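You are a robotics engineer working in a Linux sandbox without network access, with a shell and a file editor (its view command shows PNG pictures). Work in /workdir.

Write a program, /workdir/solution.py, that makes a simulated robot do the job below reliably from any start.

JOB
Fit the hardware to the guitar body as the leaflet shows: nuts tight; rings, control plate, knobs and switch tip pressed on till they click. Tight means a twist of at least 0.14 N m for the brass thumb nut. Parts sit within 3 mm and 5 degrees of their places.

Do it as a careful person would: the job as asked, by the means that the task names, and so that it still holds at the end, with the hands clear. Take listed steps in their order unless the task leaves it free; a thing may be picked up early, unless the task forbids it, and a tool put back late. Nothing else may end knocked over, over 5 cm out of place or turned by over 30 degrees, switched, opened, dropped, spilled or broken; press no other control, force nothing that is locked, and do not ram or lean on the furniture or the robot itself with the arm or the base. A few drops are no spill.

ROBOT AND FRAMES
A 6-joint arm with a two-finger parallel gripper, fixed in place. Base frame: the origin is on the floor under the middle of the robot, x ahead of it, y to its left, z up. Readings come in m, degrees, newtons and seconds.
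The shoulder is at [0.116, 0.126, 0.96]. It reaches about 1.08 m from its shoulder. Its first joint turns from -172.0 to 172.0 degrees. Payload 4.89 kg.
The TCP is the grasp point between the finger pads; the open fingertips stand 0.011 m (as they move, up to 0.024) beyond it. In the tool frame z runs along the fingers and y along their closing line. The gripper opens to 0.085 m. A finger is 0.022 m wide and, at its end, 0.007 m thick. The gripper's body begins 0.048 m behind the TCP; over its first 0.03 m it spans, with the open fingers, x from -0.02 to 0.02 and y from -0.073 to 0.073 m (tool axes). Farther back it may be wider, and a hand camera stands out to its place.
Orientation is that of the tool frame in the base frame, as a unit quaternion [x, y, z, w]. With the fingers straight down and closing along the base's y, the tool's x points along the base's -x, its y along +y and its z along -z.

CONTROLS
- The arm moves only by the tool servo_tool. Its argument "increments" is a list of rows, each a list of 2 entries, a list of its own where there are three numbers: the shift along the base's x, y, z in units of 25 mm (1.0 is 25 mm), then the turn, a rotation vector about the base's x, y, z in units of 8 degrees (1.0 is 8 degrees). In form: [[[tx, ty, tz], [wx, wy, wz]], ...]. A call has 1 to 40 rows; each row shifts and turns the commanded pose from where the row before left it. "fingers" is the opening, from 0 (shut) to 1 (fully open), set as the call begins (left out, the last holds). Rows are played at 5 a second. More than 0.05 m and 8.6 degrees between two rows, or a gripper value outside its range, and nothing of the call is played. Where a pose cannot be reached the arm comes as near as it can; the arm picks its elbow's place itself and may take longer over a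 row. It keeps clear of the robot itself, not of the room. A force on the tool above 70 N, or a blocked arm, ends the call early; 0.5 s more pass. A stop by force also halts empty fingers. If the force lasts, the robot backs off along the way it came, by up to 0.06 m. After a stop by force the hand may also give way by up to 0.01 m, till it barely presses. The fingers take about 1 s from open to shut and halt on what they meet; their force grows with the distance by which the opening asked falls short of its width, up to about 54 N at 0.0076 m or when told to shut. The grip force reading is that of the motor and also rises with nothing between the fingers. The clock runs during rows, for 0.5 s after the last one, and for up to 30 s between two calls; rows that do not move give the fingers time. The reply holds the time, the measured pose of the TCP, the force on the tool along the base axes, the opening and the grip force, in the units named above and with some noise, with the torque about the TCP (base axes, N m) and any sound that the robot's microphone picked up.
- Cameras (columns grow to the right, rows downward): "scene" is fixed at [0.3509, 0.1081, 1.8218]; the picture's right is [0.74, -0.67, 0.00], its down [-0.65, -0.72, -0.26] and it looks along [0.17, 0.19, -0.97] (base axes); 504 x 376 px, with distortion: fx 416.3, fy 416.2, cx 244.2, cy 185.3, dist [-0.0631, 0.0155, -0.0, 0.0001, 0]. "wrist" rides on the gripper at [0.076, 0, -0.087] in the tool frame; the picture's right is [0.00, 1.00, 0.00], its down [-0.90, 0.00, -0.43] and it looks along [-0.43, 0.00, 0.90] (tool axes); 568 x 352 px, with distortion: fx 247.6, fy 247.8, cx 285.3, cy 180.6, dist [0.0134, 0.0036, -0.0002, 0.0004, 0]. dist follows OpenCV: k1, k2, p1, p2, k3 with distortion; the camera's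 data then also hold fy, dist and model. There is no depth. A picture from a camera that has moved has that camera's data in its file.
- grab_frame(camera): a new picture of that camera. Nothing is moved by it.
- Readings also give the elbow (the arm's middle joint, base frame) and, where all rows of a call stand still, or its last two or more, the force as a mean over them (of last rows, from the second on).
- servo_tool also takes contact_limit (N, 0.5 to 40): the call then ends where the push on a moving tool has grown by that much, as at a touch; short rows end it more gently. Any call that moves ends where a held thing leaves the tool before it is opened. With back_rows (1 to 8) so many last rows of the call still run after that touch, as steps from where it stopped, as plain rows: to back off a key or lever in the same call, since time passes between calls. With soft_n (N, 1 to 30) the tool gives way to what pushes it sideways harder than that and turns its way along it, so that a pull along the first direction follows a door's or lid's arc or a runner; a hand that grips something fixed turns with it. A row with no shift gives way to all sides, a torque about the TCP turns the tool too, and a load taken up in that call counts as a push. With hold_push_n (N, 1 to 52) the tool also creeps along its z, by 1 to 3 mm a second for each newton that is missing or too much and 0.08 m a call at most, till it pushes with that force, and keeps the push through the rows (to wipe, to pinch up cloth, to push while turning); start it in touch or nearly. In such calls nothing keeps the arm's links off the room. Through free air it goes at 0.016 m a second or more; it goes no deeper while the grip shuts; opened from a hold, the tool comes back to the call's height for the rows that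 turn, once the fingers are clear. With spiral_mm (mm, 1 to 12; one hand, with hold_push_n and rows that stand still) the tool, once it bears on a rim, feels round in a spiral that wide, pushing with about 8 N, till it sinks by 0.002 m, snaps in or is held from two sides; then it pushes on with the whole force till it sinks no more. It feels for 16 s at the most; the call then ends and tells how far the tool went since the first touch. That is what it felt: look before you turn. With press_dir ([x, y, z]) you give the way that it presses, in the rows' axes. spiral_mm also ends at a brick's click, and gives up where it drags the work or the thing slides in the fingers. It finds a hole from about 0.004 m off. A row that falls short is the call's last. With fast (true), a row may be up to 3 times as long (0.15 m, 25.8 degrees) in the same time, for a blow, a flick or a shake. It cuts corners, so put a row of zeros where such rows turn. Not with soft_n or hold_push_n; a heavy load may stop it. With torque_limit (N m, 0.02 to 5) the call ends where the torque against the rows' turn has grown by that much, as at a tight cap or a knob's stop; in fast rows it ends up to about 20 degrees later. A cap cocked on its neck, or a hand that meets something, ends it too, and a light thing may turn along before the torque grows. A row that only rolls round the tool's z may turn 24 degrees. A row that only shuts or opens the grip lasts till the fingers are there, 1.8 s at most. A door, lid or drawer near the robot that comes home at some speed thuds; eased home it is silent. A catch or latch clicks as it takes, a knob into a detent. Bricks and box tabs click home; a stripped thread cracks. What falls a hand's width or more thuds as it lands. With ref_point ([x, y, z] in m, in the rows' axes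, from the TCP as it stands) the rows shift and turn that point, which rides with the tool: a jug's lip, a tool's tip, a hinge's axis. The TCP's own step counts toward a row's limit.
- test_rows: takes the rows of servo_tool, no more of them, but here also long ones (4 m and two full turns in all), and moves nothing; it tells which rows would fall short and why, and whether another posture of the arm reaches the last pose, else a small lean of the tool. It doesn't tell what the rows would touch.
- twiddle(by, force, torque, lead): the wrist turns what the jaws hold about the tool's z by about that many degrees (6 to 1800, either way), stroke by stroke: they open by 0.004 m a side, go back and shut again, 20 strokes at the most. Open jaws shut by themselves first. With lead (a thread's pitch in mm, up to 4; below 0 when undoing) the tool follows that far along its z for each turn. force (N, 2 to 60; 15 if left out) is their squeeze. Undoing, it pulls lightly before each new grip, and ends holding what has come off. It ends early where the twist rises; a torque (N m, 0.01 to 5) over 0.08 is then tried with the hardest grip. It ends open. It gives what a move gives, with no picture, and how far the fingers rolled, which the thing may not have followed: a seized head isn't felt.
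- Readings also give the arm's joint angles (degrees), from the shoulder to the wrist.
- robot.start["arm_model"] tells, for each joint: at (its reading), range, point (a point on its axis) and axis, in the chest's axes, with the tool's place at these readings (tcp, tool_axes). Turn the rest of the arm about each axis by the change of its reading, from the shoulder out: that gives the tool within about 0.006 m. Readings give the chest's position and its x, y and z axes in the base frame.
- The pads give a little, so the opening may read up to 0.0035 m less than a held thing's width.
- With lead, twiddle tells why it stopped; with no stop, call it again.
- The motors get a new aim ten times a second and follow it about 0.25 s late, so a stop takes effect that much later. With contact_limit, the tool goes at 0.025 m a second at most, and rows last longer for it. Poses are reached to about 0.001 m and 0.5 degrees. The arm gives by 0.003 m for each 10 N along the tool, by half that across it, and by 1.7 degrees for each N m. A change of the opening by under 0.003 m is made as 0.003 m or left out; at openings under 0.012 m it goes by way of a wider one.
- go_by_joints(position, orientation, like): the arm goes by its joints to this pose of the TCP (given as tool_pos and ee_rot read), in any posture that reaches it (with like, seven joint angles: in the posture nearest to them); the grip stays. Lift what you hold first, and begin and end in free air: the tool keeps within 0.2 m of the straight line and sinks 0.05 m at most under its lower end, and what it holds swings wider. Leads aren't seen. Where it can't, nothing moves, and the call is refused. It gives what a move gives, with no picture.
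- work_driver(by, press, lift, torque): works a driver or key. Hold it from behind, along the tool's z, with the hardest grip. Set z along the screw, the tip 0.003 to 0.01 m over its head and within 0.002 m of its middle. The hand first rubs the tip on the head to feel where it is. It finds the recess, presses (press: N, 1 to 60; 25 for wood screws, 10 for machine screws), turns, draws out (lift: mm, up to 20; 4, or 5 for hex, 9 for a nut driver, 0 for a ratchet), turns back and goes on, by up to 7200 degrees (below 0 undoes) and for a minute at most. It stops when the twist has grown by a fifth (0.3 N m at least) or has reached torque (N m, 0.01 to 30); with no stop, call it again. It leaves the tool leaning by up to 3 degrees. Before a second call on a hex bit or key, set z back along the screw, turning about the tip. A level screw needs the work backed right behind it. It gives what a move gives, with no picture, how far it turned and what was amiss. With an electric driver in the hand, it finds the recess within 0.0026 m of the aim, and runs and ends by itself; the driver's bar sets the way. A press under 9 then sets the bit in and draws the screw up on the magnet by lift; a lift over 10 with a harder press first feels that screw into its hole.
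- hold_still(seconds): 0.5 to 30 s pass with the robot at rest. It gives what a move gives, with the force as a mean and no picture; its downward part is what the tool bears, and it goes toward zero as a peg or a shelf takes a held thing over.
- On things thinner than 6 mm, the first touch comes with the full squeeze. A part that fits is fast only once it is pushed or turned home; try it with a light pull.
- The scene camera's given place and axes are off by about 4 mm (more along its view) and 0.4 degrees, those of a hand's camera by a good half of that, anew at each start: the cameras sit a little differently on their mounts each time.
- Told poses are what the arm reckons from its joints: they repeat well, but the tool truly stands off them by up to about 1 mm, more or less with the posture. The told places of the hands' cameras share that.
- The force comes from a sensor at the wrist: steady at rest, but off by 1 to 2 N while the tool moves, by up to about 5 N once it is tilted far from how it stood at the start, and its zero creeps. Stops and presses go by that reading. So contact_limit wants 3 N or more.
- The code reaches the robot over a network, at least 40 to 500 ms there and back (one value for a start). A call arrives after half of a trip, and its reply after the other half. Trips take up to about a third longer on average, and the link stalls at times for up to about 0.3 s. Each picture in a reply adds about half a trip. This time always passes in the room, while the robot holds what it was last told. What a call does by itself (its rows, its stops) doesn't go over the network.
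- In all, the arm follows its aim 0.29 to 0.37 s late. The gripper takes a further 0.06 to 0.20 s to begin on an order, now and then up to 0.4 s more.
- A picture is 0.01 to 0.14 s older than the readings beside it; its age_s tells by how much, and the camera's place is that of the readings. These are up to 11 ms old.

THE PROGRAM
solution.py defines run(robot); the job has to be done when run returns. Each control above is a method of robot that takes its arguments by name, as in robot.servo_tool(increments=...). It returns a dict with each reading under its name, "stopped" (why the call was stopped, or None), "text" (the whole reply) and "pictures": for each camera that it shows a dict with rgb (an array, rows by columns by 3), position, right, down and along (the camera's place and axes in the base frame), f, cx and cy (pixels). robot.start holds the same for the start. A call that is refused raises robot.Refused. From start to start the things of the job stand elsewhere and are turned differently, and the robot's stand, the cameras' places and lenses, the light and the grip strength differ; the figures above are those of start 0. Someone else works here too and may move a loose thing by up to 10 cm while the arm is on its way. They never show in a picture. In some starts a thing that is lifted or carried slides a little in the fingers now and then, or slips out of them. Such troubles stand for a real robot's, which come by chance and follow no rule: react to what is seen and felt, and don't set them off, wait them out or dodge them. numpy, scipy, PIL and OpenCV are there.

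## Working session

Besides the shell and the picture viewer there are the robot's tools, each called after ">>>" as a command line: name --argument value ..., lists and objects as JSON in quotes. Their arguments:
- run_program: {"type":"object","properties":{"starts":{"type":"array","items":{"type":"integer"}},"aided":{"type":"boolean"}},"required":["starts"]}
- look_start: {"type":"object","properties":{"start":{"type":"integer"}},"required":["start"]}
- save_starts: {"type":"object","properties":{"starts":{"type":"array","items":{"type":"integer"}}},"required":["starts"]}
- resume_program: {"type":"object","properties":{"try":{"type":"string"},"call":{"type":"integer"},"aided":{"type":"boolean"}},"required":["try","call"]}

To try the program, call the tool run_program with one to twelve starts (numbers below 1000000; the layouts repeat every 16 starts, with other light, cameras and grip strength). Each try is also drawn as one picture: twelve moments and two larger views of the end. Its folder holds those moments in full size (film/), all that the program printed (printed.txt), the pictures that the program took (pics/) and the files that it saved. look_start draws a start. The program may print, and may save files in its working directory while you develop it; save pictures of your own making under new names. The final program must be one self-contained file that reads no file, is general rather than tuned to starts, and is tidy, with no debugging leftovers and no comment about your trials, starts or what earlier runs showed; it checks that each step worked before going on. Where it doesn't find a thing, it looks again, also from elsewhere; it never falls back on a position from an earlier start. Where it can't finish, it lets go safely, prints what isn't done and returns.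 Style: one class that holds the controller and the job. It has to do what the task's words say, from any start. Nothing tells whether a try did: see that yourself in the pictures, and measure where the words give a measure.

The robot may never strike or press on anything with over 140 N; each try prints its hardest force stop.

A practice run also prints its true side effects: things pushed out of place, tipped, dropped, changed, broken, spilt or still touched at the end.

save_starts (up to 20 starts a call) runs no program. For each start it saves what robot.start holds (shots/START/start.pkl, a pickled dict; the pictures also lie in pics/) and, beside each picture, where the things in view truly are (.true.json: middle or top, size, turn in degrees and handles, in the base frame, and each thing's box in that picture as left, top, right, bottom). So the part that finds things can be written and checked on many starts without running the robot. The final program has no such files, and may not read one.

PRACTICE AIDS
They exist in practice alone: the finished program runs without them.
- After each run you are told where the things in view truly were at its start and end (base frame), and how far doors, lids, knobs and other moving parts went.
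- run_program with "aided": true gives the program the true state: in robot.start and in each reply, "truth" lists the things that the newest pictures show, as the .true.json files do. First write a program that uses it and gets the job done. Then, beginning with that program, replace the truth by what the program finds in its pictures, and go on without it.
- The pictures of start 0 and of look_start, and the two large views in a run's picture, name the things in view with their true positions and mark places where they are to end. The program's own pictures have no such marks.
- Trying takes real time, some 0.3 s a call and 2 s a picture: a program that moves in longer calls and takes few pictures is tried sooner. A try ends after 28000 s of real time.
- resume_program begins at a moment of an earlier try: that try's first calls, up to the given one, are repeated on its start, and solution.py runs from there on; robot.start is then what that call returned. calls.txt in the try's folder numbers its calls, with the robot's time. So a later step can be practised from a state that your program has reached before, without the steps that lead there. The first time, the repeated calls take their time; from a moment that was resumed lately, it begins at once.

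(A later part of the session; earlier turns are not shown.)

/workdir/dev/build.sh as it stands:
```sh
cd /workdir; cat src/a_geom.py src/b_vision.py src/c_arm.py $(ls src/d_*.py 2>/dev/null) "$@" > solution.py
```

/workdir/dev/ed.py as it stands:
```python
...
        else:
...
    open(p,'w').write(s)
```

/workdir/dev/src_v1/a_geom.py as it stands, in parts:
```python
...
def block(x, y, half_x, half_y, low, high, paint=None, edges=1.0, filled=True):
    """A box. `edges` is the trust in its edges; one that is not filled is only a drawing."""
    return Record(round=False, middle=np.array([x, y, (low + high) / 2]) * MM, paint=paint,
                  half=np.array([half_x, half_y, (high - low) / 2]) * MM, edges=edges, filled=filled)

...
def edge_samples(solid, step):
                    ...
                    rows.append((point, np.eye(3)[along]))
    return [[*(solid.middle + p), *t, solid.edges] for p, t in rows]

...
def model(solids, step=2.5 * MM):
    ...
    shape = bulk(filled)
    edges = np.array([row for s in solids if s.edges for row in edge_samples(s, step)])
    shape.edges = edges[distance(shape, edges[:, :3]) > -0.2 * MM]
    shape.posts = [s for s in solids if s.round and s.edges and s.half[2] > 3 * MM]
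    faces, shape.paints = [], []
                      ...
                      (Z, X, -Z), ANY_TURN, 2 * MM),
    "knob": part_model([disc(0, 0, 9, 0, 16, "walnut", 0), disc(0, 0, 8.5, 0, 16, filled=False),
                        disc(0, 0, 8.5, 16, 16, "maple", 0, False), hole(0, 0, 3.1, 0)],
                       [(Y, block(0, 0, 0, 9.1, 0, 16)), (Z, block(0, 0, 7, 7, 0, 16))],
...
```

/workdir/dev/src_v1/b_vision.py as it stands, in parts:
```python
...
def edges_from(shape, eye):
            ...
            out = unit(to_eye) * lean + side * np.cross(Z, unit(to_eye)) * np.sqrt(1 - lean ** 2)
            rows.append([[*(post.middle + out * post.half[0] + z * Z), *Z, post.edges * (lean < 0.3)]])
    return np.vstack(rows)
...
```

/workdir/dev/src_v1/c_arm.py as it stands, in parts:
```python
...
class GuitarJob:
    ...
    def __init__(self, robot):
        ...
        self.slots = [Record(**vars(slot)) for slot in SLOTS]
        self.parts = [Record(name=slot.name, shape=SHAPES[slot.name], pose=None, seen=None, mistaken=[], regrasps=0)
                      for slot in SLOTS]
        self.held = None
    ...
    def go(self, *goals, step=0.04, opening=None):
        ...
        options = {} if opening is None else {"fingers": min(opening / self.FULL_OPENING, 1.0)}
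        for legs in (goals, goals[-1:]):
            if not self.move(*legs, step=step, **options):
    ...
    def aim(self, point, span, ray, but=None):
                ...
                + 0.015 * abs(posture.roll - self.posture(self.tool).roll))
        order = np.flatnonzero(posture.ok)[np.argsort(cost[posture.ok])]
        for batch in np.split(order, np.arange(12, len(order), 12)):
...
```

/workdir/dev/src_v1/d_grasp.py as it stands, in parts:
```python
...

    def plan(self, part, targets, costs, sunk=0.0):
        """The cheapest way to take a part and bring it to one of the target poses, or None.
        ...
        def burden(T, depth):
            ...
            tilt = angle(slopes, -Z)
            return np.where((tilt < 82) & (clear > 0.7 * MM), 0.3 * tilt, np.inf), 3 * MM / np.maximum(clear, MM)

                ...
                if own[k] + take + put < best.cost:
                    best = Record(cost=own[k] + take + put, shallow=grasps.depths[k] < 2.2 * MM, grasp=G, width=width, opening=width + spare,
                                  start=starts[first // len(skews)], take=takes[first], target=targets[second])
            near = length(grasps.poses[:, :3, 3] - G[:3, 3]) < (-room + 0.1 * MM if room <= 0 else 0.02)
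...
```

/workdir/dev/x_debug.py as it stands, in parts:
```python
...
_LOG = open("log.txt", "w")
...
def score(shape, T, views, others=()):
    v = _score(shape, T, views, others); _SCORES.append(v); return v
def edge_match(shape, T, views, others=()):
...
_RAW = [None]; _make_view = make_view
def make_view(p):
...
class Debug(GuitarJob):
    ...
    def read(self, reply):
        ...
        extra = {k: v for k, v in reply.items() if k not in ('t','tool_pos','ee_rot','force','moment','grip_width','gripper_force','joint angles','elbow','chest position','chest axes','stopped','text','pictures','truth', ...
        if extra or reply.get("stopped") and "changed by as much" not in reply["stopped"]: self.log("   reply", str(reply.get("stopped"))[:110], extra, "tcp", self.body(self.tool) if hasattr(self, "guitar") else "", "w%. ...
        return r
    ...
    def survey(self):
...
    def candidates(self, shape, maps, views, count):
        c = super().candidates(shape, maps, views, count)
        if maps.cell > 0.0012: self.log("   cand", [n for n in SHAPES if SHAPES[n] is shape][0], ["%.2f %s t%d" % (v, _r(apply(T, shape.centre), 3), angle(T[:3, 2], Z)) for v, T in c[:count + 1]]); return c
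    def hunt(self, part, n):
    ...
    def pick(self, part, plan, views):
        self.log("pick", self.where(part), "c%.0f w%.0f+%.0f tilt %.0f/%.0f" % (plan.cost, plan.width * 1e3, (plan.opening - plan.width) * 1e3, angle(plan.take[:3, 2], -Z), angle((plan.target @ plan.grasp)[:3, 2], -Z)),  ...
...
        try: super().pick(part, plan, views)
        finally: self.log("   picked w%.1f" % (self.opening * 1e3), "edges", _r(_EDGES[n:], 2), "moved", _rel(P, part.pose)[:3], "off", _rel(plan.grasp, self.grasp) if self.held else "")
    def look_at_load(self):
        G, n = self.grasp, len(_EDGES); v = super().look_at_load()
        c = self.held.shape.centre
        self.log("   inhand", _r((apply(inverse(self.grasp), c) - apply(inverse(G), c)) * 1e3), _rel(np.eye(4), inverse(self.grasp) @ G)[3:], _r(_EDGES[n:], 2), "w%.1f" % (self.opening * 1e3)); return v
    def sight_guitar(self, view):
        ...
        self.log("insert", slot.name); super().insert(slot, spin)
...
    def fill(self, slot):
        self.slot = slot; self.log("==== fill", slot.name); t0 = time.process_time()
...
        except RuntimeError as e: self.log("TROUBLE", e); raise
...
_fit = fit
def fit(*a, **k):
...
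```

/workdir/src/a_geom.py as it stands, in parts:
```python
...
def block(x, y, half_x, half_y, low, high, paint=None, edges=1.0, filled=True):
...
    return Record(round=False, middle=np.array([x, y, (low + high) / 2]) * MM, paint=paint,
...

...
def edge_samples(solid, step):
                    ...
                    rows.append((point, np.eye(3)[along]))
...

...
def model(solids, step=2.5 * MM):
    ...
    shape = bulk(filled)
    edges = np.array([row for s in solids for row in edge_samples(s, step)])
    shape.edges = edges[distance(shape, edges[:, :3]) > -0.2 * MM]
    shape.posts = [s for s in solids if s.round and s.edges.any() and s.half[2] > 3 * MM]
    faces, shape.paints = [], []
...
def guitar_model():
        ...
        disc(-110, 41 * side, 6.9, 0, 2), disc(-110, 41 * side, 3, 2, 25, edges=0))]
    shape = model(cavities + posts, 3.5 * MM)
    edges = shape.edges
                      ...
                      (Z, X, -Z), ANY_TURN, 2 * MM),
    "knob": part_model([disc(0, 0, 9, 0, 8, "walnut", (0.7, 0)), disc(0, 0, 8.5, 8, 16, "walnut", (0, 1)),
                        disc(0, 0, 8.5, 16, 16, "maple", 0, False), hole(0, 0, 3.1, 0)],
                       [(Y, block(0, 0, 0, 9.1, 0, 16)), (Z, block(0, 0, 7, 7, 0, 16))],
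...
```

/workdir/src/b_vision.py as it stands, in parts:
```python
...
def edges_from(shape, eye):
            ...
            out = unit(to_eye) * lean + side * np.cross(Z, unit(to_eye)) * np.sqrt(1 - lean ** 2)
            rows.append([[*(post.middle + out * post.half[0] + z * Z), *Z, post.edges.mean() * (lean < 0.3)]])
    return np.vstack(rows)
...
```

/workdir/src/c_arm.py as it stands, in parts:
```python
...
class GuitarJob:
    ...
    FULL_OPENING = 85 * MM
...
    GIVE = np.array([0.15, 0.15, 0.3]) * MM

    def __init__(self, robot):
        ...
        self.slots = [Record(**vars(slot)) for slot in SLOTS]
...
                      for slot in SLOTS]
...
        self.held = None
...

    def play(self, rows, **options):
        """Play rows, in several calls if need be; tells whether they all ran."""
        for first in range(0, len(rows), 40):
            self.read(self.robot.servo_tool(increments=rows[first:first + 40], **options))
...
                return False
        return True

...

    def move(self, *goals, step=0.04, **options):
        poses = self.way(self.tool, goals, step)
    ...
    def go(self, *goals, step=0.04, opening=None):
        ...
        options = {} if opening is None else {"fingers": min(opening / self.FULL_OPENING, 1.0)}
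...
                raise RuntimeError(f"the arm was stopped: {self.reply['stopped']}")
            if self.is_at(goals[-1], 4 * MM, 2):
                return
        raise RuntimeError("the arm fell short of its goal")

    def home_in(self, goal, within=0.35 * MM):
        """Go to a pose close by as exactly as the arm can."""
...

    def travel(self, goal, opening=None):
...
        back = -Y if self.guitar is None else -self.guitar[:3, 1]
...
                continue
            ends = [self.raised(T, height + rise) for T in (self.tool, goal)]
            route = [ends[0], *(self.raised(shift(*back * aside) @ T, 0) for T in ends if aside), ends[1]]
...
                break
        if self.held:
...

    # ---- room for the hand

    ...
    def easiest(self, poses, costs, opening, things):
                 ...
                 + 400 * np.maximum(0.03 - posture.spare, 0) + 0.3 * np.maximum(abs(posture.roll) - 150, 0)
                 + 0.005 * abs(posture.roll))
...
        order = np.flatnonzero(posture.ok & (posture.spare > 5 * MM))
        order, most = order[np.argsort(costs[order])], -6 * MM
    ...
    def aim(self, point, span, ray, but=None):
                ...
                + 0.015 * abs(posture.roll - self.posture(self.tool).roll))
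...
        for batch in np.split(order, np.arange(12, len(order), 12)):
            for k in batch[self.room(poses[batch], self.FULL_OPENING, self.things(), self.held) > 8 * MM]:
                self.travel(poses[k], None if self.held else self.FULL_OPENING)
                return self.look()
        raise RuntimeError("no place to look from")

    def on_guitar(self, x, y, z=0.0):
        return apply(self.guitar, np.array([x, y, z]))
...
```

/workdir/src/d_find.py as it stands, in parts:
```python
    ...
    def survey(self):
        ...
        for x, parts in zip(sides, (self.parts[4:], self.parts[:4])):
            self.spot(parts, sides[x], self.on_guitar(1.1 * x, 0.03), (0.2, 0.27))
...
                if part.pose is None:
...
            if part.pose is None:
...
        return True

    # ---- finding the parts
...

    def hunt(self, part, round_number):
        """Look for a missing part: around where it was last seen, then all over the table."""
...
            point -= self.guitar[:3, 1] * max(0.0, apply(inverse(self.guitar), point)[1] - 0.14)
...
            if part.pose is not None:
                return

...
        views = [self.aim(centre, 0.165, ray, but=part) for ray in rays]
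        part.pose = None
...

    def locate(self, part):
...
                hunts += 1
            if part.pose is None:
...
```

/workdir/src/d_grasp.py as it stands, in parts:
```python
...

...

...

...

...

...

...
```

```bash
cd /workdir; python - <<'E'
def edit(p, *pairs):
    s=open(p).read()
    for a,b in pairs:
        if isinstance(a,tuple):
            i=s.index(a[0]); j=s.index(a[1],i) if a[1] else len(s); s=s[:i]+b+s[j:]
        else:
            assert a in s, a
            s=s.replace(a,b)
    open(p,'w').write(s)
open('dev/ed.py','w').write('''def edit(p, *pairs):
    p='/workdir/'+p; s=open(p).read()
    for a,b in pairs:
        if isinstance(a,tuple):
            i=s.index(a[0]); j=s.index(a[1],i) if a[1] else len(s); s=s[:i]+b+s[j:]
        else:
            assert a in s, a
            s=s.replace(a,b)
    open(p,'w').write(s)
''')
edit('src/a_geom.py',
 ('''    """A box. `edges` is the trust in its edges; one that is not filled is only a drawing."""''','''    """A box. `edges` is the trust in its edges, or in its lower and its upper ones; if not filled it is only a drawing."""'''),
 ('''half=np.array([half_x, half_y, (high - low) / 2]) * MM, edges=edges, filled=filled)''','''half=np.array([half_x, half_y, (high - low) / 2]) * MM, edges=np.ones(2) * edges, filled=filled)'''),
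 ('''    return [[*(solid.middle + p), *t, solid.edges] for p, t in rows]''','''    return [[*(solid.middle + p), *t, solid.edges[int(p[2] > 0)]] for p, t in rows if solid.edges[int(p[2] > 0)]]'''),
 ('''for s in solids if s.edges for row''','''for s in solids for row'''),
 ('''if s.round and s.edges and s.half''','''if s.round and s.edges.any() and s.half'''),
 ('''[disc(0, 0, 9, 0, 16, "walnut", 0), disc(0, 0, 8.5, 0, 16, filled=False),
                        disc(0, 0, 8.5, 16, 16, "maple", 0, False), hole''','''[disc(0, 0, 9, 0, 8, "walnut", (0.7, 0)), disc(0, 0, 8.5, 8, 16, "walnut", (0, 1)),
                        disc(0, 0, 8.5, 16, 16, "maple", 0, False), hole'''),
 ('''    shape = model(cavities + posts, 3.5 * MM)''','''    shape = model(cavities + posts, 3.5 * MM)'''),
)
edit('src/b_vision.py',("post.edges * (lean < 0.3)","post.edges.mean() * (lean < 0.3)"))
edit('src/c_arm.py',
 ('''        self.parts = [Record(name=slot.name, shape=SHAPES[slot.name], pose=None, seen=None, mistaken=[], regrasps=0)
                      for slot in SLOTS]''','''        self.parts = [Record(name=slot.name, shape=SHAPES[slot.name], pose=None, seen=None, mistaken=[], staged=False)
                      for slot in SLOTS]
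        self.snags = []'''),
 (('    def play(','    def move('),'''    def play(self, rows, **options):
        """Play rows, in several calls if need be; tells whether they all ran."""
        for first in range(0, len(rows), 40):
            self.read(self.robot.servo_tool(increments=rows[first:first + 40], **options))
            if self.has_lost_load():
                raise RuntimeError(f"the {self.held.name} has slipped out of the fingers")
            if self.reply["stopped"]:
                return False
        return True

    def has_lost_load(self):
        return self.held is not None and self.opening < self.width - 4 * MM

'''),
 (('        for legs in (goals, goals[-1:]):','    def home_in('),'''        for legs in (goals, goals[-1:], goals[-1:]):
            if not self.move(*legs, step=step, **options) and (len(legs) > 1 or "left" not in self.reply["stopped"]):
                raise RuntimeError(f"the arm was stopped: {self.reply['stopped']}")
            if self.is_at(goals[-1], 4 * MM, 2):
                return
        raise RuntimeError("the arm fell short of its goal")

'''),
 (('    def travel(','    # ---- room for'),'''    def travel(self, goal, opening=None):
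        """Go up, across over everything on the table, and down to the goal; a load is carried low."""
        height = self.table + GUITAR_HEIGHT + (0.01 if self.held else 0.036) + max(self.hang(self.tool), self.hang(goal))
        back = -Y if self.guitar is None else -self.guitar[:3, 1]
        for rise, aside in product((0, 0.01, 0.02, 0.03, 0.05, 0.1, 0.2, 0.3), (0, 0.08)):
            if aside and rise < 0.03:
                continue
            ends = [self.raised(T, height + rise) for T in (self.tool, goal)]
            route = [ends[0], *(self.raised(shift(*back * aside) @ T, 0) for T in ends if aside), ends[1]]
            poses = np.array(self.way(route[0], route[1:], 0.01 if self.held else 0.02))
            if self.room(poses, max(opening or 0, self.opening), self.things(), self.held).min() > 6 * MM:
                break
        if self.held:
            route = [route[0], route[0], *route, route[-1], route[-1]]
        self.go(*route, goal, opening=opening, step=0.025 if self.held else 0.04)

'''),
 ('''                 + 0.005 * abs(posture.roll))
''','''                 + 0.005 * abs(posture.roll))
        for snag in self.snags:
            costs = costs + 20 * ((length(poses[:, :3, 3] - snag[:3, 3]) < 0.012) & (abs(dot(poses[:, :3, 1], snag[:3, 1])) > 0.95))
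'''),
 (('        order = np.flatnonzero(posture.ok)[np.argsort(cost[posture.ok])]','    def on_guitar('),'''        usable = np.flatnonzero(posture.ok)
        lines = point + 4 * MM * Z - sights[usable, None] * np.array([8, 14, 21, 30, 42, 60])[:, None] * MM
        cost[usable] += 40 * (self.gaps(lines, self.things(but), horizon=MM) < 0).any(1)
        order = usable[np.argsort(cost[usable])]
        for batch in np.split(order, np.arange(12, len(order), 12)):
            for k in batch[self.room(poses[batch], self.FULL_OPENING, self.things(), self.held) > 8 * MM]:
                self.travel(poses[k], None if self.held else self.FULL_OPENING)
                return self.look()
        raise RuntimeError("no place to look from")

'''))
edit('src/d_find.py',
 ('''            self.spot(parts, sides[x], self.on_guitar(1.1 * x, 0.03), (0.2, 0.27))
''','''            self.spot(parts, sides[x], self.on_guitar(1.1 * x, 0.03), (0.2, 0.27))
            for part in parts:
                if part.pose is None:
                    part.seen = self.on_guitar(1.2 * x, 0.08)
        for part in self.parts:
            if part.pose is None:
                self.hunt(part, 0)
        return True
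'''),
 (('    def hunt(',None),'''    def hunt(self, part, round_number):
        """Look for a missing part: around where it was last seen, then all over the table."""
        places = [self.on_guitar(x, y) for x in (-0.36, -0.12, 0.12, 0.36) for y in (-0.11, 0.1)]
        places = [part.seen, *sorted(places, key=lambda place: length(place - part.seen))]
        for place in places + [self.on_guitar(x, y) for x in (-0.55, 0.55) for y in (-0.08, 0.12) if round_number]:
            point = np.r_[place[:2], self.table + 0.045]
            point -= self.guitar[:3, 1] * max(0.0, apply(inverse(self.guitar), point)[1] - 0.14)
            views = [self.aim(point, 0.21, self.slanted(bearing + 60 * round_number, 20)) for bearing in (30, 150)]
            self.spot([part], views, place, (0.17, 0.17), least=0.2)
            if part.pose is not None:
                return

    def look_closely(self, part, bearing):
        """Find a part again near where it is thought to lie: (score, pose, views). Of one on its side both ends are seen."""
        shape, guess, centre = part.shape, part.pose, apply(part.pose, part.shape.centre)
        rays = [self.slanted(bearing, 15), self.slanted(bearing + 70, 40)]
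        if abs(guess[2, 2]) < 0.85:
            rays = [unit(unit(guess[:3, 2] * [1, 1, 0]) * side - Z) for side in (-1, 1)] + rays[:1]
        views = [self.aim(centre, 0.165, ray, but=part) for ray in rays]
        part.pose = None
        maps = self.chart_around(views, centre, (shape.radius + 0.03,) * 2, MM)
        trials = [self.polish(shape, trial, views) for trial in self.candidates(shape, maps, views, 1)[:2]]
        value, T = self.lie(shape, guess, views)
        return *best_of([*trials, (value + (0.1 if part.staged else 0.0), T)]), views

    def locate(self, part):
        """Find a loose part exactly; returns the views that show it."""
        hunts, doubted = 0, None
        for round_number in range(8):
            if part.pose is None and hunts < 3:
                self.hunt(part, hunts)
                hunts += 1
            if part.pose is None:
                continue
            guess, centre = part.pose, apply(part.pose, part.shape.centre)
            value, T, views = self.look_closely(part, 60 + 50 * round_number)
            if value < 0.17:
                part.staged = False
                part.mistaken += [centre] * (round_number > 0)
                continue
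            part.pose, part.seen = T, apply(T, part.shape.centre)
            as_thought = length(part.seen - centre) < 0.02 and abs(T[:3, 2] @ guess[:3, 2]) > 0.8
            if as_thought and (value > 0.35 or doubted is not None and length(part.seen - doubted) < 2.5 * MM):
                return views
            doubted = part.seen
        raise RuntimeError(f"the {part.name} was not found")
'''))
edit('src/d_grasp.py',
 ('''    def plan(self, part, targets, costs, sunk=0.0):''','''    def plan(self, part, targets, costs, sunk=0.0, steepest=90):'''),
 ('''        All targets have the same side up, and lie `sunk` below the surface around them.
''','''        All targets have the same side up, and lie `sunk` below the surface around them.
        A hand that leans by more than `steepest` degrees at the target is a last resort.
'''),
 ("(tilt < 82)","(tilt < 78)"),
 ('''        own = grasps.costs + taking[1] + putting[1]
''','''        steep, shallow = angle(grasps.poses[:, :3, 2], -targets[0, 2, :3]) > steepest, grasps.depths < 2.2 * MM
        own = grasps.costs + taking[1] + putting[1] + 30 * steep
'''),
 ('''                    best = Record(cost=own[k] + take + put, shallow=grasps.depths[k] < 2.2 * MM, grasp=G, width=width, opening=width + spare,
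                                  start=starts[first // len(skews)], take=takes[first], target=targets[second])''','''                    best = Record(cost=own[k] + take + put, grasp=G, width=width, opening=width + spare,
                                  take=takes[first], target=targets[second], shallow=shallow[k], steep=steep[k])'''),
 (('    def pick(',None),'''    def pick(self, part, plan, views):
        """Take a part as planned, after a last look at it."""
        shape, take = part.shape, plan.take
        self.travel(self.raised(take, take[2, 3] + 0.035), plan.opening)
        view, others = self.look(), self.things(but=part)
        T = fit(shape, part.pose, [view], (1.5, 1.5, 0.1, 0.05, 0.05, 2), (3, 2, 1.5, 1.2), others)
        if edge_match(shape, T, [view], others) < 0.4 * edge_match(shape, part.pose, views, others):
            raise RuntimeError(f"the {part.name} is no longer where it was")
        offset = apply(T, shape.centre) - apply(part.pose, shape.centre)
        take = (shift(*offset) if shape.is_round else T @ inverse(part.pose)) @ take
        part.pose = T
        if not self.lower(shift(z=2 * MM) @ take, 5 * MM, 8):
            self.snags.append(take)
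            raise RuntimeError(f"the fingers met something beside the {part.name}")
        if plan.shallow:
            self.home_in(shift(z=MM) @ take)
            self.tare = self.force
            self.lower(shift(z=-2 * MM) @ take, 0.5 * MM, 4)
            self.ease()
        else:
            self.home_in(take, 0.5 * MM)
        self.set_fingers(0.0)
        if not -4 * MM < self.opening - plan.width < 2 * MM:
            self.snags.append(take)
            raise RuntimeError(f"the fingers did not close on the {part.name}")
        off = inverse(take) @ self.tool
        self.grasp = plan.grasp @ shift(off[0, 3], 0, off[2, 3]) @ turn(Y, rotation_between(np.eye(4), off)[1])
        self.held, self.width = part, self.opening
        self.go(self.raised(self.tool, self.tool[2, 3] + 0.02), step=8 * MM)

    def look_at_load(self):
        """Take a picture and correct how the held part sits in the fingers; returns the view.

        One picture can't tell a shift across the fingers from a slide down them, so a large shift counts as a slide.
        """
        view, shape, side = self.look(), self.held.shape, self.tool[:3, 1]
        start, pads = self.tool @ inverse(self.grasp), apply(self.tool, (finger_reach(self.width) - 4 * MM) * Z)
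        down = unit(side * side[2] - Z)
        axes, trials = np.stack([np.cross(side, down), side, down], 1), []
        for slide, swing in ((0, 0), (2.5, 0), (5, 0), (8, 0), (0, -8), (0, 8), (0, -18), (0, 18)):
            guess = shift(*down * slide * MM) @ turn(side, swing, pads) @ start
            freedom = (0.2, 0.7, 2, 0.3, 0.7, 0.3) if slide else (0.8, 0.7, 0.3, 0.3, 3 if swing else 0.7, 0.3)
            T = fit(shape, guess, [view], freedom, (4, 3, 2, 1.5, 1.2), axes=axes)
            across = (apply(T, shape.centre) - apply(guess, shape.centre)) @ axes[:, 0]
            trust = np.exp(-(across / (3.2 * MM)) ** 2) * (0.75 if swing else 0.82 if slide else 1.0)
            trials.append((edge_match(shape, T, [view]) * trust, T))
        self.grasp = inverse(best_of(trials)[1]) @ self.tool
        return view

    def release(self):
        """Let go of the held part where it is, and lift the hand clear."""
        part, self.held = self.held, None
        part.pose = self.tool @ inverse(self.grasp)
        part.seen = apply(part.pose, part.shape.centre)
        self.set_fingers(self.width + 6 * MM)
        self.go(self.raised(self.tool, self.tool[2, 3] + 0.035), step=0.01)

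    def set_down(self, target):
        """Put the held part down on a free place."""
        self.travel(shift(z=0.02) @ target @ self.grasp)
        self.look_at_load()
        self.go(shift(z=6 * MM) @ target @ self.grasp, step=0.01)
        self.tare = self.force
        self.lower(shift(z=-4 * MM) @ target @ self.grasp, MM, 3)
        self.ease()
        self.held.staged = True
        self.release()
'''))
edit('src/d_job.py',
 (('    def insert(','    def from_above('),'''    def insert(self, slot, spin):
        """Bring the held part over its place, line it up and lower it in."""
        def tool_at(height):
            return self.place_of(slot, height) @ spin @ self.grasp

        for _ in range(3):
            self.travel(tool_at(max(slot.entry + 0.011, 0.026)))
            if self.sight_guitar(self.look_at_load()):
                break
        self.sounds = ""
        for _ in range(3):
            self.go(tool_at(slot.entry + 5 * MM), step=0.015)
            if not self.sight_guitar(self.look_at_load()):
                raise RuntimeError("the guitar body has moved")
            if self.room(tool_at(slot.rest + 3 * MM)[None], self.width + 4 * MM, self.things())[0] < -MM:
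                raise RuntimeError(f"the {slot.name} has shifted too far in the fingers")
            self.home_in(tool_at(slot.entry + 2 * MM))
            if self.feed(tool_at(slot.rest), max(1.5 * MM, 0.5 * (slot.entry - slot.rest))):
                slot.part = self.held
                return self.release()
            self.go(shift(z=tool_at(slot.entry + 5 * MM)[2, 3] - self.tool[2, 3]) @ self.tool, step=5 * MM)
        raise RuntimeError(f"the {slot.name} does not go in")

    def feed(self, goal, within):
        """Lower the held part, feeling round if it lands on a rim; tells whether it came near enough to the goal."""
        self.play([self.STILL] * 3)
        self.tare = self.force
        self.lower(shift(z=goal[2, 3] - 2 * MM - self.tool[2, 3]) @ self.tool, MM, 6)
        if self.tool[2, 3] - goal[2, 3] > 1.5 * MM:
            self.play([self.STILL] * 5, hold_push_n=12, spiral_mm=2, press_dir=[0, 0, -1])
        self.ease()
        off = self.tool[:3, 3] - goal[:3, 3]
        return off[2] < within and length(off[:2]) < 4.5 * MM

    def measure(self, slot, views, lowest, highest):
        """Whether the views show a slot's part in its place, between these heights; if so its pose is corrected."""
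        part, others = slot.part, self.things(but=slot.part)
        height = np.clip(apply(inverse(self.guitar), part.pose[:3, 3])[2], lowest, highest)
        place = self.place_of(slot, height)
        T = fit(part.shape, place, views, (1.5, 1.5, 2, 1.5, 1.5, 2), (4, 3, 2, 1.5, 1.2), others)
        off = inverse(place) @ T
        skew = 0.0 if part.shape.is_round else yaw_of(off)
        if (score(part.shape, T, views, others) < 0.2 or length(off[:2, 3]) > 2.5 * MM or abs(skew) > 4
                or angle(off[:3, 2], Z) > 5 or not lowest - 2 * MM < height + off[2, 3] < highest + 2 * MM):
            return False
        part.pose = place @ shift(*off[:3, 3]) @ turn(Z, skew)
        return True

    def inspect(self, slot, lowest, highest):
        """Look whether a slot's part lies in its place, between these heights; in doubt from two more sides."""
        centre = apply(self.place_of(slot, lowest), slot.part.shape.centre) + 6 * MM * Z
        for bearings, slant in (((45, 135), 35), ((0, 180), 20)):
            views = [self.aim(centre, 0.165, self.slanted(bearing, slant), but=slot.part) for bearing in bearings]
            if self.sight_guitar(views[-1]) and self.measure(slot, views, lowest, highest):
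                return True
        return False

'''),
 (('    def press(',None),'''    def press(self, slot):
        """Press a part home with the fingertips, harder and harder till it clicks."""
        touch = self.from_above(slot, *slot.press)
        home = touch[2, 3] + self.place_of(slot, slot.seat)[2, 3] - slot.part.pose[2, 3]
        self.lower(shift(z=home - 2 * MM - self.tool[2, 3]) @ self.tool, 2 * MM, 5)
        for force in (25, 40, 52):
            if "snap" not in self.sounds:
                self.play([self.STILL] * 10, hold_push_n=force)
                self.play([self.STILL] * 2)
        depth = self.tool[2, 3] - home
        self.ease()
        self.go(self.raised(self.tool, self.tool[2, 3] + 0.03), step=0.01)
        if "snap" not in self.sounds and depth > 0.5 * MM:
            raise RuntimeError(f"the {slot.name} did not click home")

    def tighten(self, slot):
        """Screw a nut down till it is tight."""
        opening = 2 * slot.part.shape.high[0] + 8 * MM
        grip = self.from_above(slot, 3.5 * MM, opening)
        if not self.lower(grip, 2 * MM, 6):
            raise RuntimeError("the fingers met something beside the nut")
        self.home_in(grip)
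        for _ in range(5):
            stop = self.read(self.robot.twiddle(by=1800, force=15, torque=self.NUT_TORQUE, lead=1.0))["stopped"]
            if stop:
                break
        self.set_fingers(opening)
        self.go(self.raised(self.tool, self.tool[2, 3] + 0.03), step=0.01)
        if "torque asked for" not in str(stop):
            raise RuntimeError("the nut did not come tight")
        if not self.inspect(slot, slot.seat, slot.seat):
            raise RuntimeError("the nut is not down on the tailpiece")

    def bring(self, slot):
        """One go at getting a part into its slot; it may only be set down for a better grasp."""
        loose = [p for p in self.parts if p.name == slot.name and all(p is not s.part for s in self.slots)]
        part = min(loose, key=lambda p: -1.0 if p.pose is None else length(p.pose[:2, 3] - self.arm.base[:2]) - p.staged)
        views = self.locate(part)
        place = self.place_of(slot, slot.rest)
        targets = np.array([place @ turn(Z, spin) for spin in part.shape.spins])
        plan = direct = self.plan(part, targets, np.zeros(len(targets)), -slot.rest, 27 if part.shape.is_round else 40)
        if direct is None or (direct.steep or direct.shallow) and not (part.staged and part.pose[2, 2] > 0.9):
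            plan = self.plan_regrasp(part) or direct
        if plan is None:
            raise RuntimeError(f"no way to grasp the {part.name}")
        self.pick(part, plan, views)
        part.staged = False
        if plan is direct:
            self.insert(slot, inverse(place) @ plan.target)
        else:
            self.set_down(plan.target)

    def fill(self, slot):
        """One go at a slot, from wherever it has got to; tells whether it is done."""
        if not slot.part:
            self.bring(slot)
        if not slot.part:
            return False
        if not self.inspect(slot, slot.seat, max(slot.rest, (slot.rest + slot.entry) / 2 * (slot.press is not None))):
            slot.part = None
            raise RuntimeError(f"the {slot.name} is not in its place")
        if slot.press is not None:
            self.press(slot)
        elif slot.name == "nut":
            self.tighten(slot)
        slot.part.pose[2, 3] = self.place_of(slot, slot.seat)[2, 3]
        slot.done = True
        return True

    def review(self):
        """Look the finished work over; a part that does not show in its place counts as not done."""
        views = [self.aim(self.on_guitar(x, y, 0.01), 0.19, self.slanted(bearing, 30))
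                 for x, y in ((0.02, 0), (-0.08, -0.04)) for bearing in (45, 135)]
        self.sight_guitar(views[-1])
        for slot in self.slots:
            slot.done = self.measure(slot, views, slot.seat, slot.seat) or self.inspect(slot, slot.seat, slot.seat)
        return True

    # ---- the job

    def recover(self):
        """After a step that failed: empty the hand safely and lift it clear."""
        part = self.held
        if self.has_lost_load():
            part.pose, part.seen, part.staged, self.held = None, self.tool[:3, 3], False, None
        if not self.held:
            self.set_fingers(self.opening + 8 * MM)
            return self.go(self.raised(self.tool, self.tool[2, 3] + 0.03), step=0.01)
        self.go(self.raised(self.tool, self.tool[2, 3] + 0.02), step=8 * MM)
        part.pose = self.tool @ inverse(self.grasp)
        for up in sorted((Z, X, -X, Y, -Y, -Z), key=lambda up: -up @ (part.pose[2, :3] + 0.8 * Z)):
            targets, costs = self.free_places(part, resting(part.shape, up))
            k = self.easiest(targets @ self.grasp, costs, self.width + 6 * MM, self.things())[1] if len(costs) else None
            if k is not None:
                return self.set_down(targets[k])
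        self.lower(shift(z=self.table - self.tool[2, 3]) @ self.tool, 4 * MM, 4)
        self.release()

    def attempt(self, step, *arguments):
        """Run a step; returns what it tells, or None after trouble."""
        try:
            return bool(step(*arguments))
        except (RuntimeError, self.robot.Refused) as trouble:
            print(f"Trouble: {trouble}")
            return None

    def persist(self, goes, step, *arguments):
        """Repeat a step till it tells that it is done, making the hand safe after any trouble."""
        for _ in range(goes):
            outcome = self.attempt(step, *arguments)
            if outcome:
                return True
            if outcome is None and all(self.attempt(self.recover) is None for _ in range(3)):
                break
        return False

    def do(self):
        """Fit the parts in their order, stopping at one that can't be fitted, and end with the hand clear."""
        if self.persist(2, self.survey) and all(self.persist(14, self.fill, slot) for slot in self.slots):
            self.persist(2, self.review)
        self.attempt(self.go, self.raised(self.tool, self.table + 0.25))
        missing = [slot.name for slot in self.slots if not slot.done]
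        print(f"Not done: {', '.join(missing)}" if missing else "All the hardware is fitted.")


def run(robot):
    GuitarJob(robot).do()
'''))
edit('src/c_arm.py',("    GIVE = np.array","    NUT_TORQUE = 0.2\n    GIVE = np.array"))
edit('dev/x_debug.py',
 ('''_SCORES = []
_score = score
def score(shape, T, views, others=()):
    v = _score(shape, T, views, others); _SCORES.append(v); return v
''','''_SCORES = []; _EDGES = []
_score = score; _edge = edge_match
def score(shape, T, views, others=()):
    v = _score(shape, T, views, others); _SCORES.append(v); return v
def edge_match(shape, T, views, others=()):
    v = _edge(shape, T, views, others); _EDGES.append(v); return v
'''),
 ('''super().survey(); self.log("survey missing", [p.name for p in self.parts if p.pose is None])''','''super().survey(); self.log("survey missing", [p.name for p in self.parts if p.pose is None]); return True
    def look_closely(self, part, bearing):
        v, T, views = super().look_closely(part, bearing)
        self.log("   close", part.name, "%.2f" % v, None if T is None else "%s t%d" % (_r(apply(T, part.shape.centre), 3), angle(T[:3, 2], Z)), len(views)); return v, T, views'''),
 ('''        self.log("   cand",''','''        if maps.cell > 0.0012: self.log("   cand",'''),
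 ('''P, n = part.pose, len(_SCORES)''','''P, n = part.pose, len(_EDGES)'''),('''"scores", _r(_SCORES[n:], 2), "moved", _rel(P, part.pose))''','''"edges", _r(_EDGES[n:], 2), "moved", _rel(P, part.pose)[:3], "off", _rel(plan.grasp, self.grasp) if self.held else "")'''),
 ('''G, n = self.grasp, len(_SCORES); v''','''G, n = self.grasp, len(_EDGES); v'''),('''[3:], _r(_SCORES[n:], 2), "w%.1f"''','''[3:], _r(_EDGES[n:], 2), "w%.1f"'''),
 (('    def inspect(','_fit = fit'),'''    def measure(self, slot, views, lo, hi):
        ok = super().measure(slot, views, lo, hi)
        self.log("inspect", slot.name, ok, "%.2f" % _SCORES[-1], _rel(self.place_of(slot, 0), self.last_fit), loud=not ok); return ok
    def fill(self, slot):
        self.slot = slot; self.log("==== fill", slot.name); t0 = time.process_time()
        try: r = super().fill(slot)
        except RuntimeError as e: self.log("TROUBLE", e); raise
        self.log("done" if slot.done else "staged", self.sounds, "cpu %.0f" % (time.process_time() - t0)); return r
'''),
 ('''        if extra or reply.get("stopped"):''','''        if extra or reply.get("stopped") and "changed by as much" not in reply["stopped"]:'''))
E
bash dev/build.sh; cd dev; cat > t6.py <<'E'
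from runs import *
import solution
for r in sys.argv[2:]:
    V=views(r); last=-9
    for c in V.calls:
        e=V.info[c]
        if e['held'] and any(e['held'][0].startswith(x) for x in sys.argv[1].split(',')) and c-last>2:
            last=c; v=V[c]; job=job_at(v); job.held=[p for p in job.parts if p.name==e['held'][0]][0]; job.tool=e['tool']; job.width=e['opening']; G=job.grasp=inverse(e['held'][1])@e['tool']; job.look=lambda:v
            job.look_at_load(); S=job.held.shape
            print(r[-2:],c,e['held'][0][:5],np.round((apply(inverse(job.grasp),S.centre)-apply(inverse(G),S.centre))*1e3,1),'%.1f'%rotation_between(inverse(G),inverse(job.grasp))[1],'%.2f'%edge_match(S,job.tool@inverse(job.grasp),[v]),end=' | ')
    print()
E
python t6.py knob,sw,nut,ring 015_start0 015_start2 015_start4 015_start6
```

```text
t0 103 ring [ 0.6 -0.1  4.1] -1.0 0.76 | t0 149 ring [-0.  -0.  -0.3] -0.7 0.73 | t0 252 nut [-0.6 -0.  -0.1] 0.3 0.70 | t0 306 nut [ 0.4 -0.1  0.1] 0.4 0.63 | t0 442 switc [-1.  -0.4 -2.1] 13.8 0.56 | t0 462 switc [-0.6 -0.2  0.1] -0.2 0.54 | t0 554 knob [0.7 0.1 0.1] 0.1 0.60 | t0 596 knob [-0.1 -0.1 -0. ] 0.2 0.59 | t0 631 knob [-0.1 -0.1 -0. ] -0.1 0.47 | t0 664 knob [-0.7 -0.  -0.1] 11.7 0.57 | 
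t2 188 ring [-0.1 -0.4 -0. ] 0.1 0.76 | t2 237 ring [-1.3 -0.4 -0.2] 0.0 0.75 | t2 359 nut [ 0.7 -0.5  0.2] 0.3 0.64 | t2 406 nut [-1.  -0.6 -0.1] 0.4 0.64 | t2 554 switc [-0.2  0.  -0.5] 0.3 0.37 | t2 651 knob [ 0.1 -0.4 -0. ] 0.2 0.67 | t2 690 knob [ 0.4 -0.2 -0. ] 0.2 0.66 | 
t4 109 ring [-1.3  0.6  0.3] 0.1 0.75 | t4 148 ring [-0.4  0.6 -0.3] -0.1 0.76 | t4 308 nut [-0.6  0.3 -0. ] 0.2 0.45 | t4 329 nut [-2.1  0.6  0.4] -0.5 0.72 | t4 347 nut [-0.8  0.5 -0.1] 0.4 0.69 | t4 393 nut [-0.7  0.6 -0.1] 0.4 0.63 | t4 551 switc [-1.   0.1 -0.3] 0.5 0.71 | t4 573 switc [-1.3  0.3  0.3] 0.2 0.51 | t4 593 switc [-0.5  0.4 -0. ] -0.2 0.37 | t4 638 knob [1.4 0.6 0.1] 0.3 0.71 | t4 692 knob [-0.2  0.5 -0.5] -0.0 0.49 | t4 709 knob [-0.3  0.5 -2.3] -18.7 0.43 | t4 727 knob [-0.3  0.4 -0.7] 0.0 0.48 | t4 745 knob [-2.1  0.5  0.1] 0.2 0.60 | t4 767 knob [-0.2  0.3 -0.3] 0.1 0.49 | t4 786 knob [-0.  -0.3 -0.2] 0.4 0.49 | 
t6 129 ring [-0.  -0.2  0.3] 0.3 0.72 | t6 208 ring [-0.3 -0.2  0.1] 0.0 0.71 | t6 378 nut [-1.1 -0.3 -0.1] 0.3 0.63 | t6 438 nut [-0.1 -0.3 -0. ] 0.2 0.54 | t6 654 switc [-0.1 -0.5 -0.2] 0.1 0.43 | t6 696 switc [-0.6 -0.3 -0. ] -0.1 0.33 | t6 745 knob [-1.7 -0.1 -0.2] 0.5 0.53 | t6 783 knob [ 1.1 -0.2  0.1] 0.1 0.64 | t6 818 knob [ 0.  -0.4  7.1] -0.0 0.33 | t6 845 knob [ 0.  -0.3 -0. ] -0.5 0.55 | t6 865 knob [-0.2 -0.2 -0. ] 0.2 0.62 | t6 899 knob [ 0.2 -0.4  0.6] -0.3 0.66 | t6 925 knob [-0.1 -0.3 -0. ] 0.1 0.56 | t6 962 knob [-1.   0.1 -0.4] 0.4 0.60 | t6 982 knob [ 0.1 -0.1 -2.2] -0.4 0.52 | t6 998 knob [ 1.2 -0.1  0.1] -0.0 0.56 | 
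```

```bash
cd /workdir && bash dev/build.sh dev/x_debug.py && python -c "import solution; print('ok')" && wc -l solution.py && ls runs | tail -8
```

```text
ok
1675 solution.py
011_start127
012_start127
013_start127
014_start127
015_start0
015_start2
015_start4
015_start6
```

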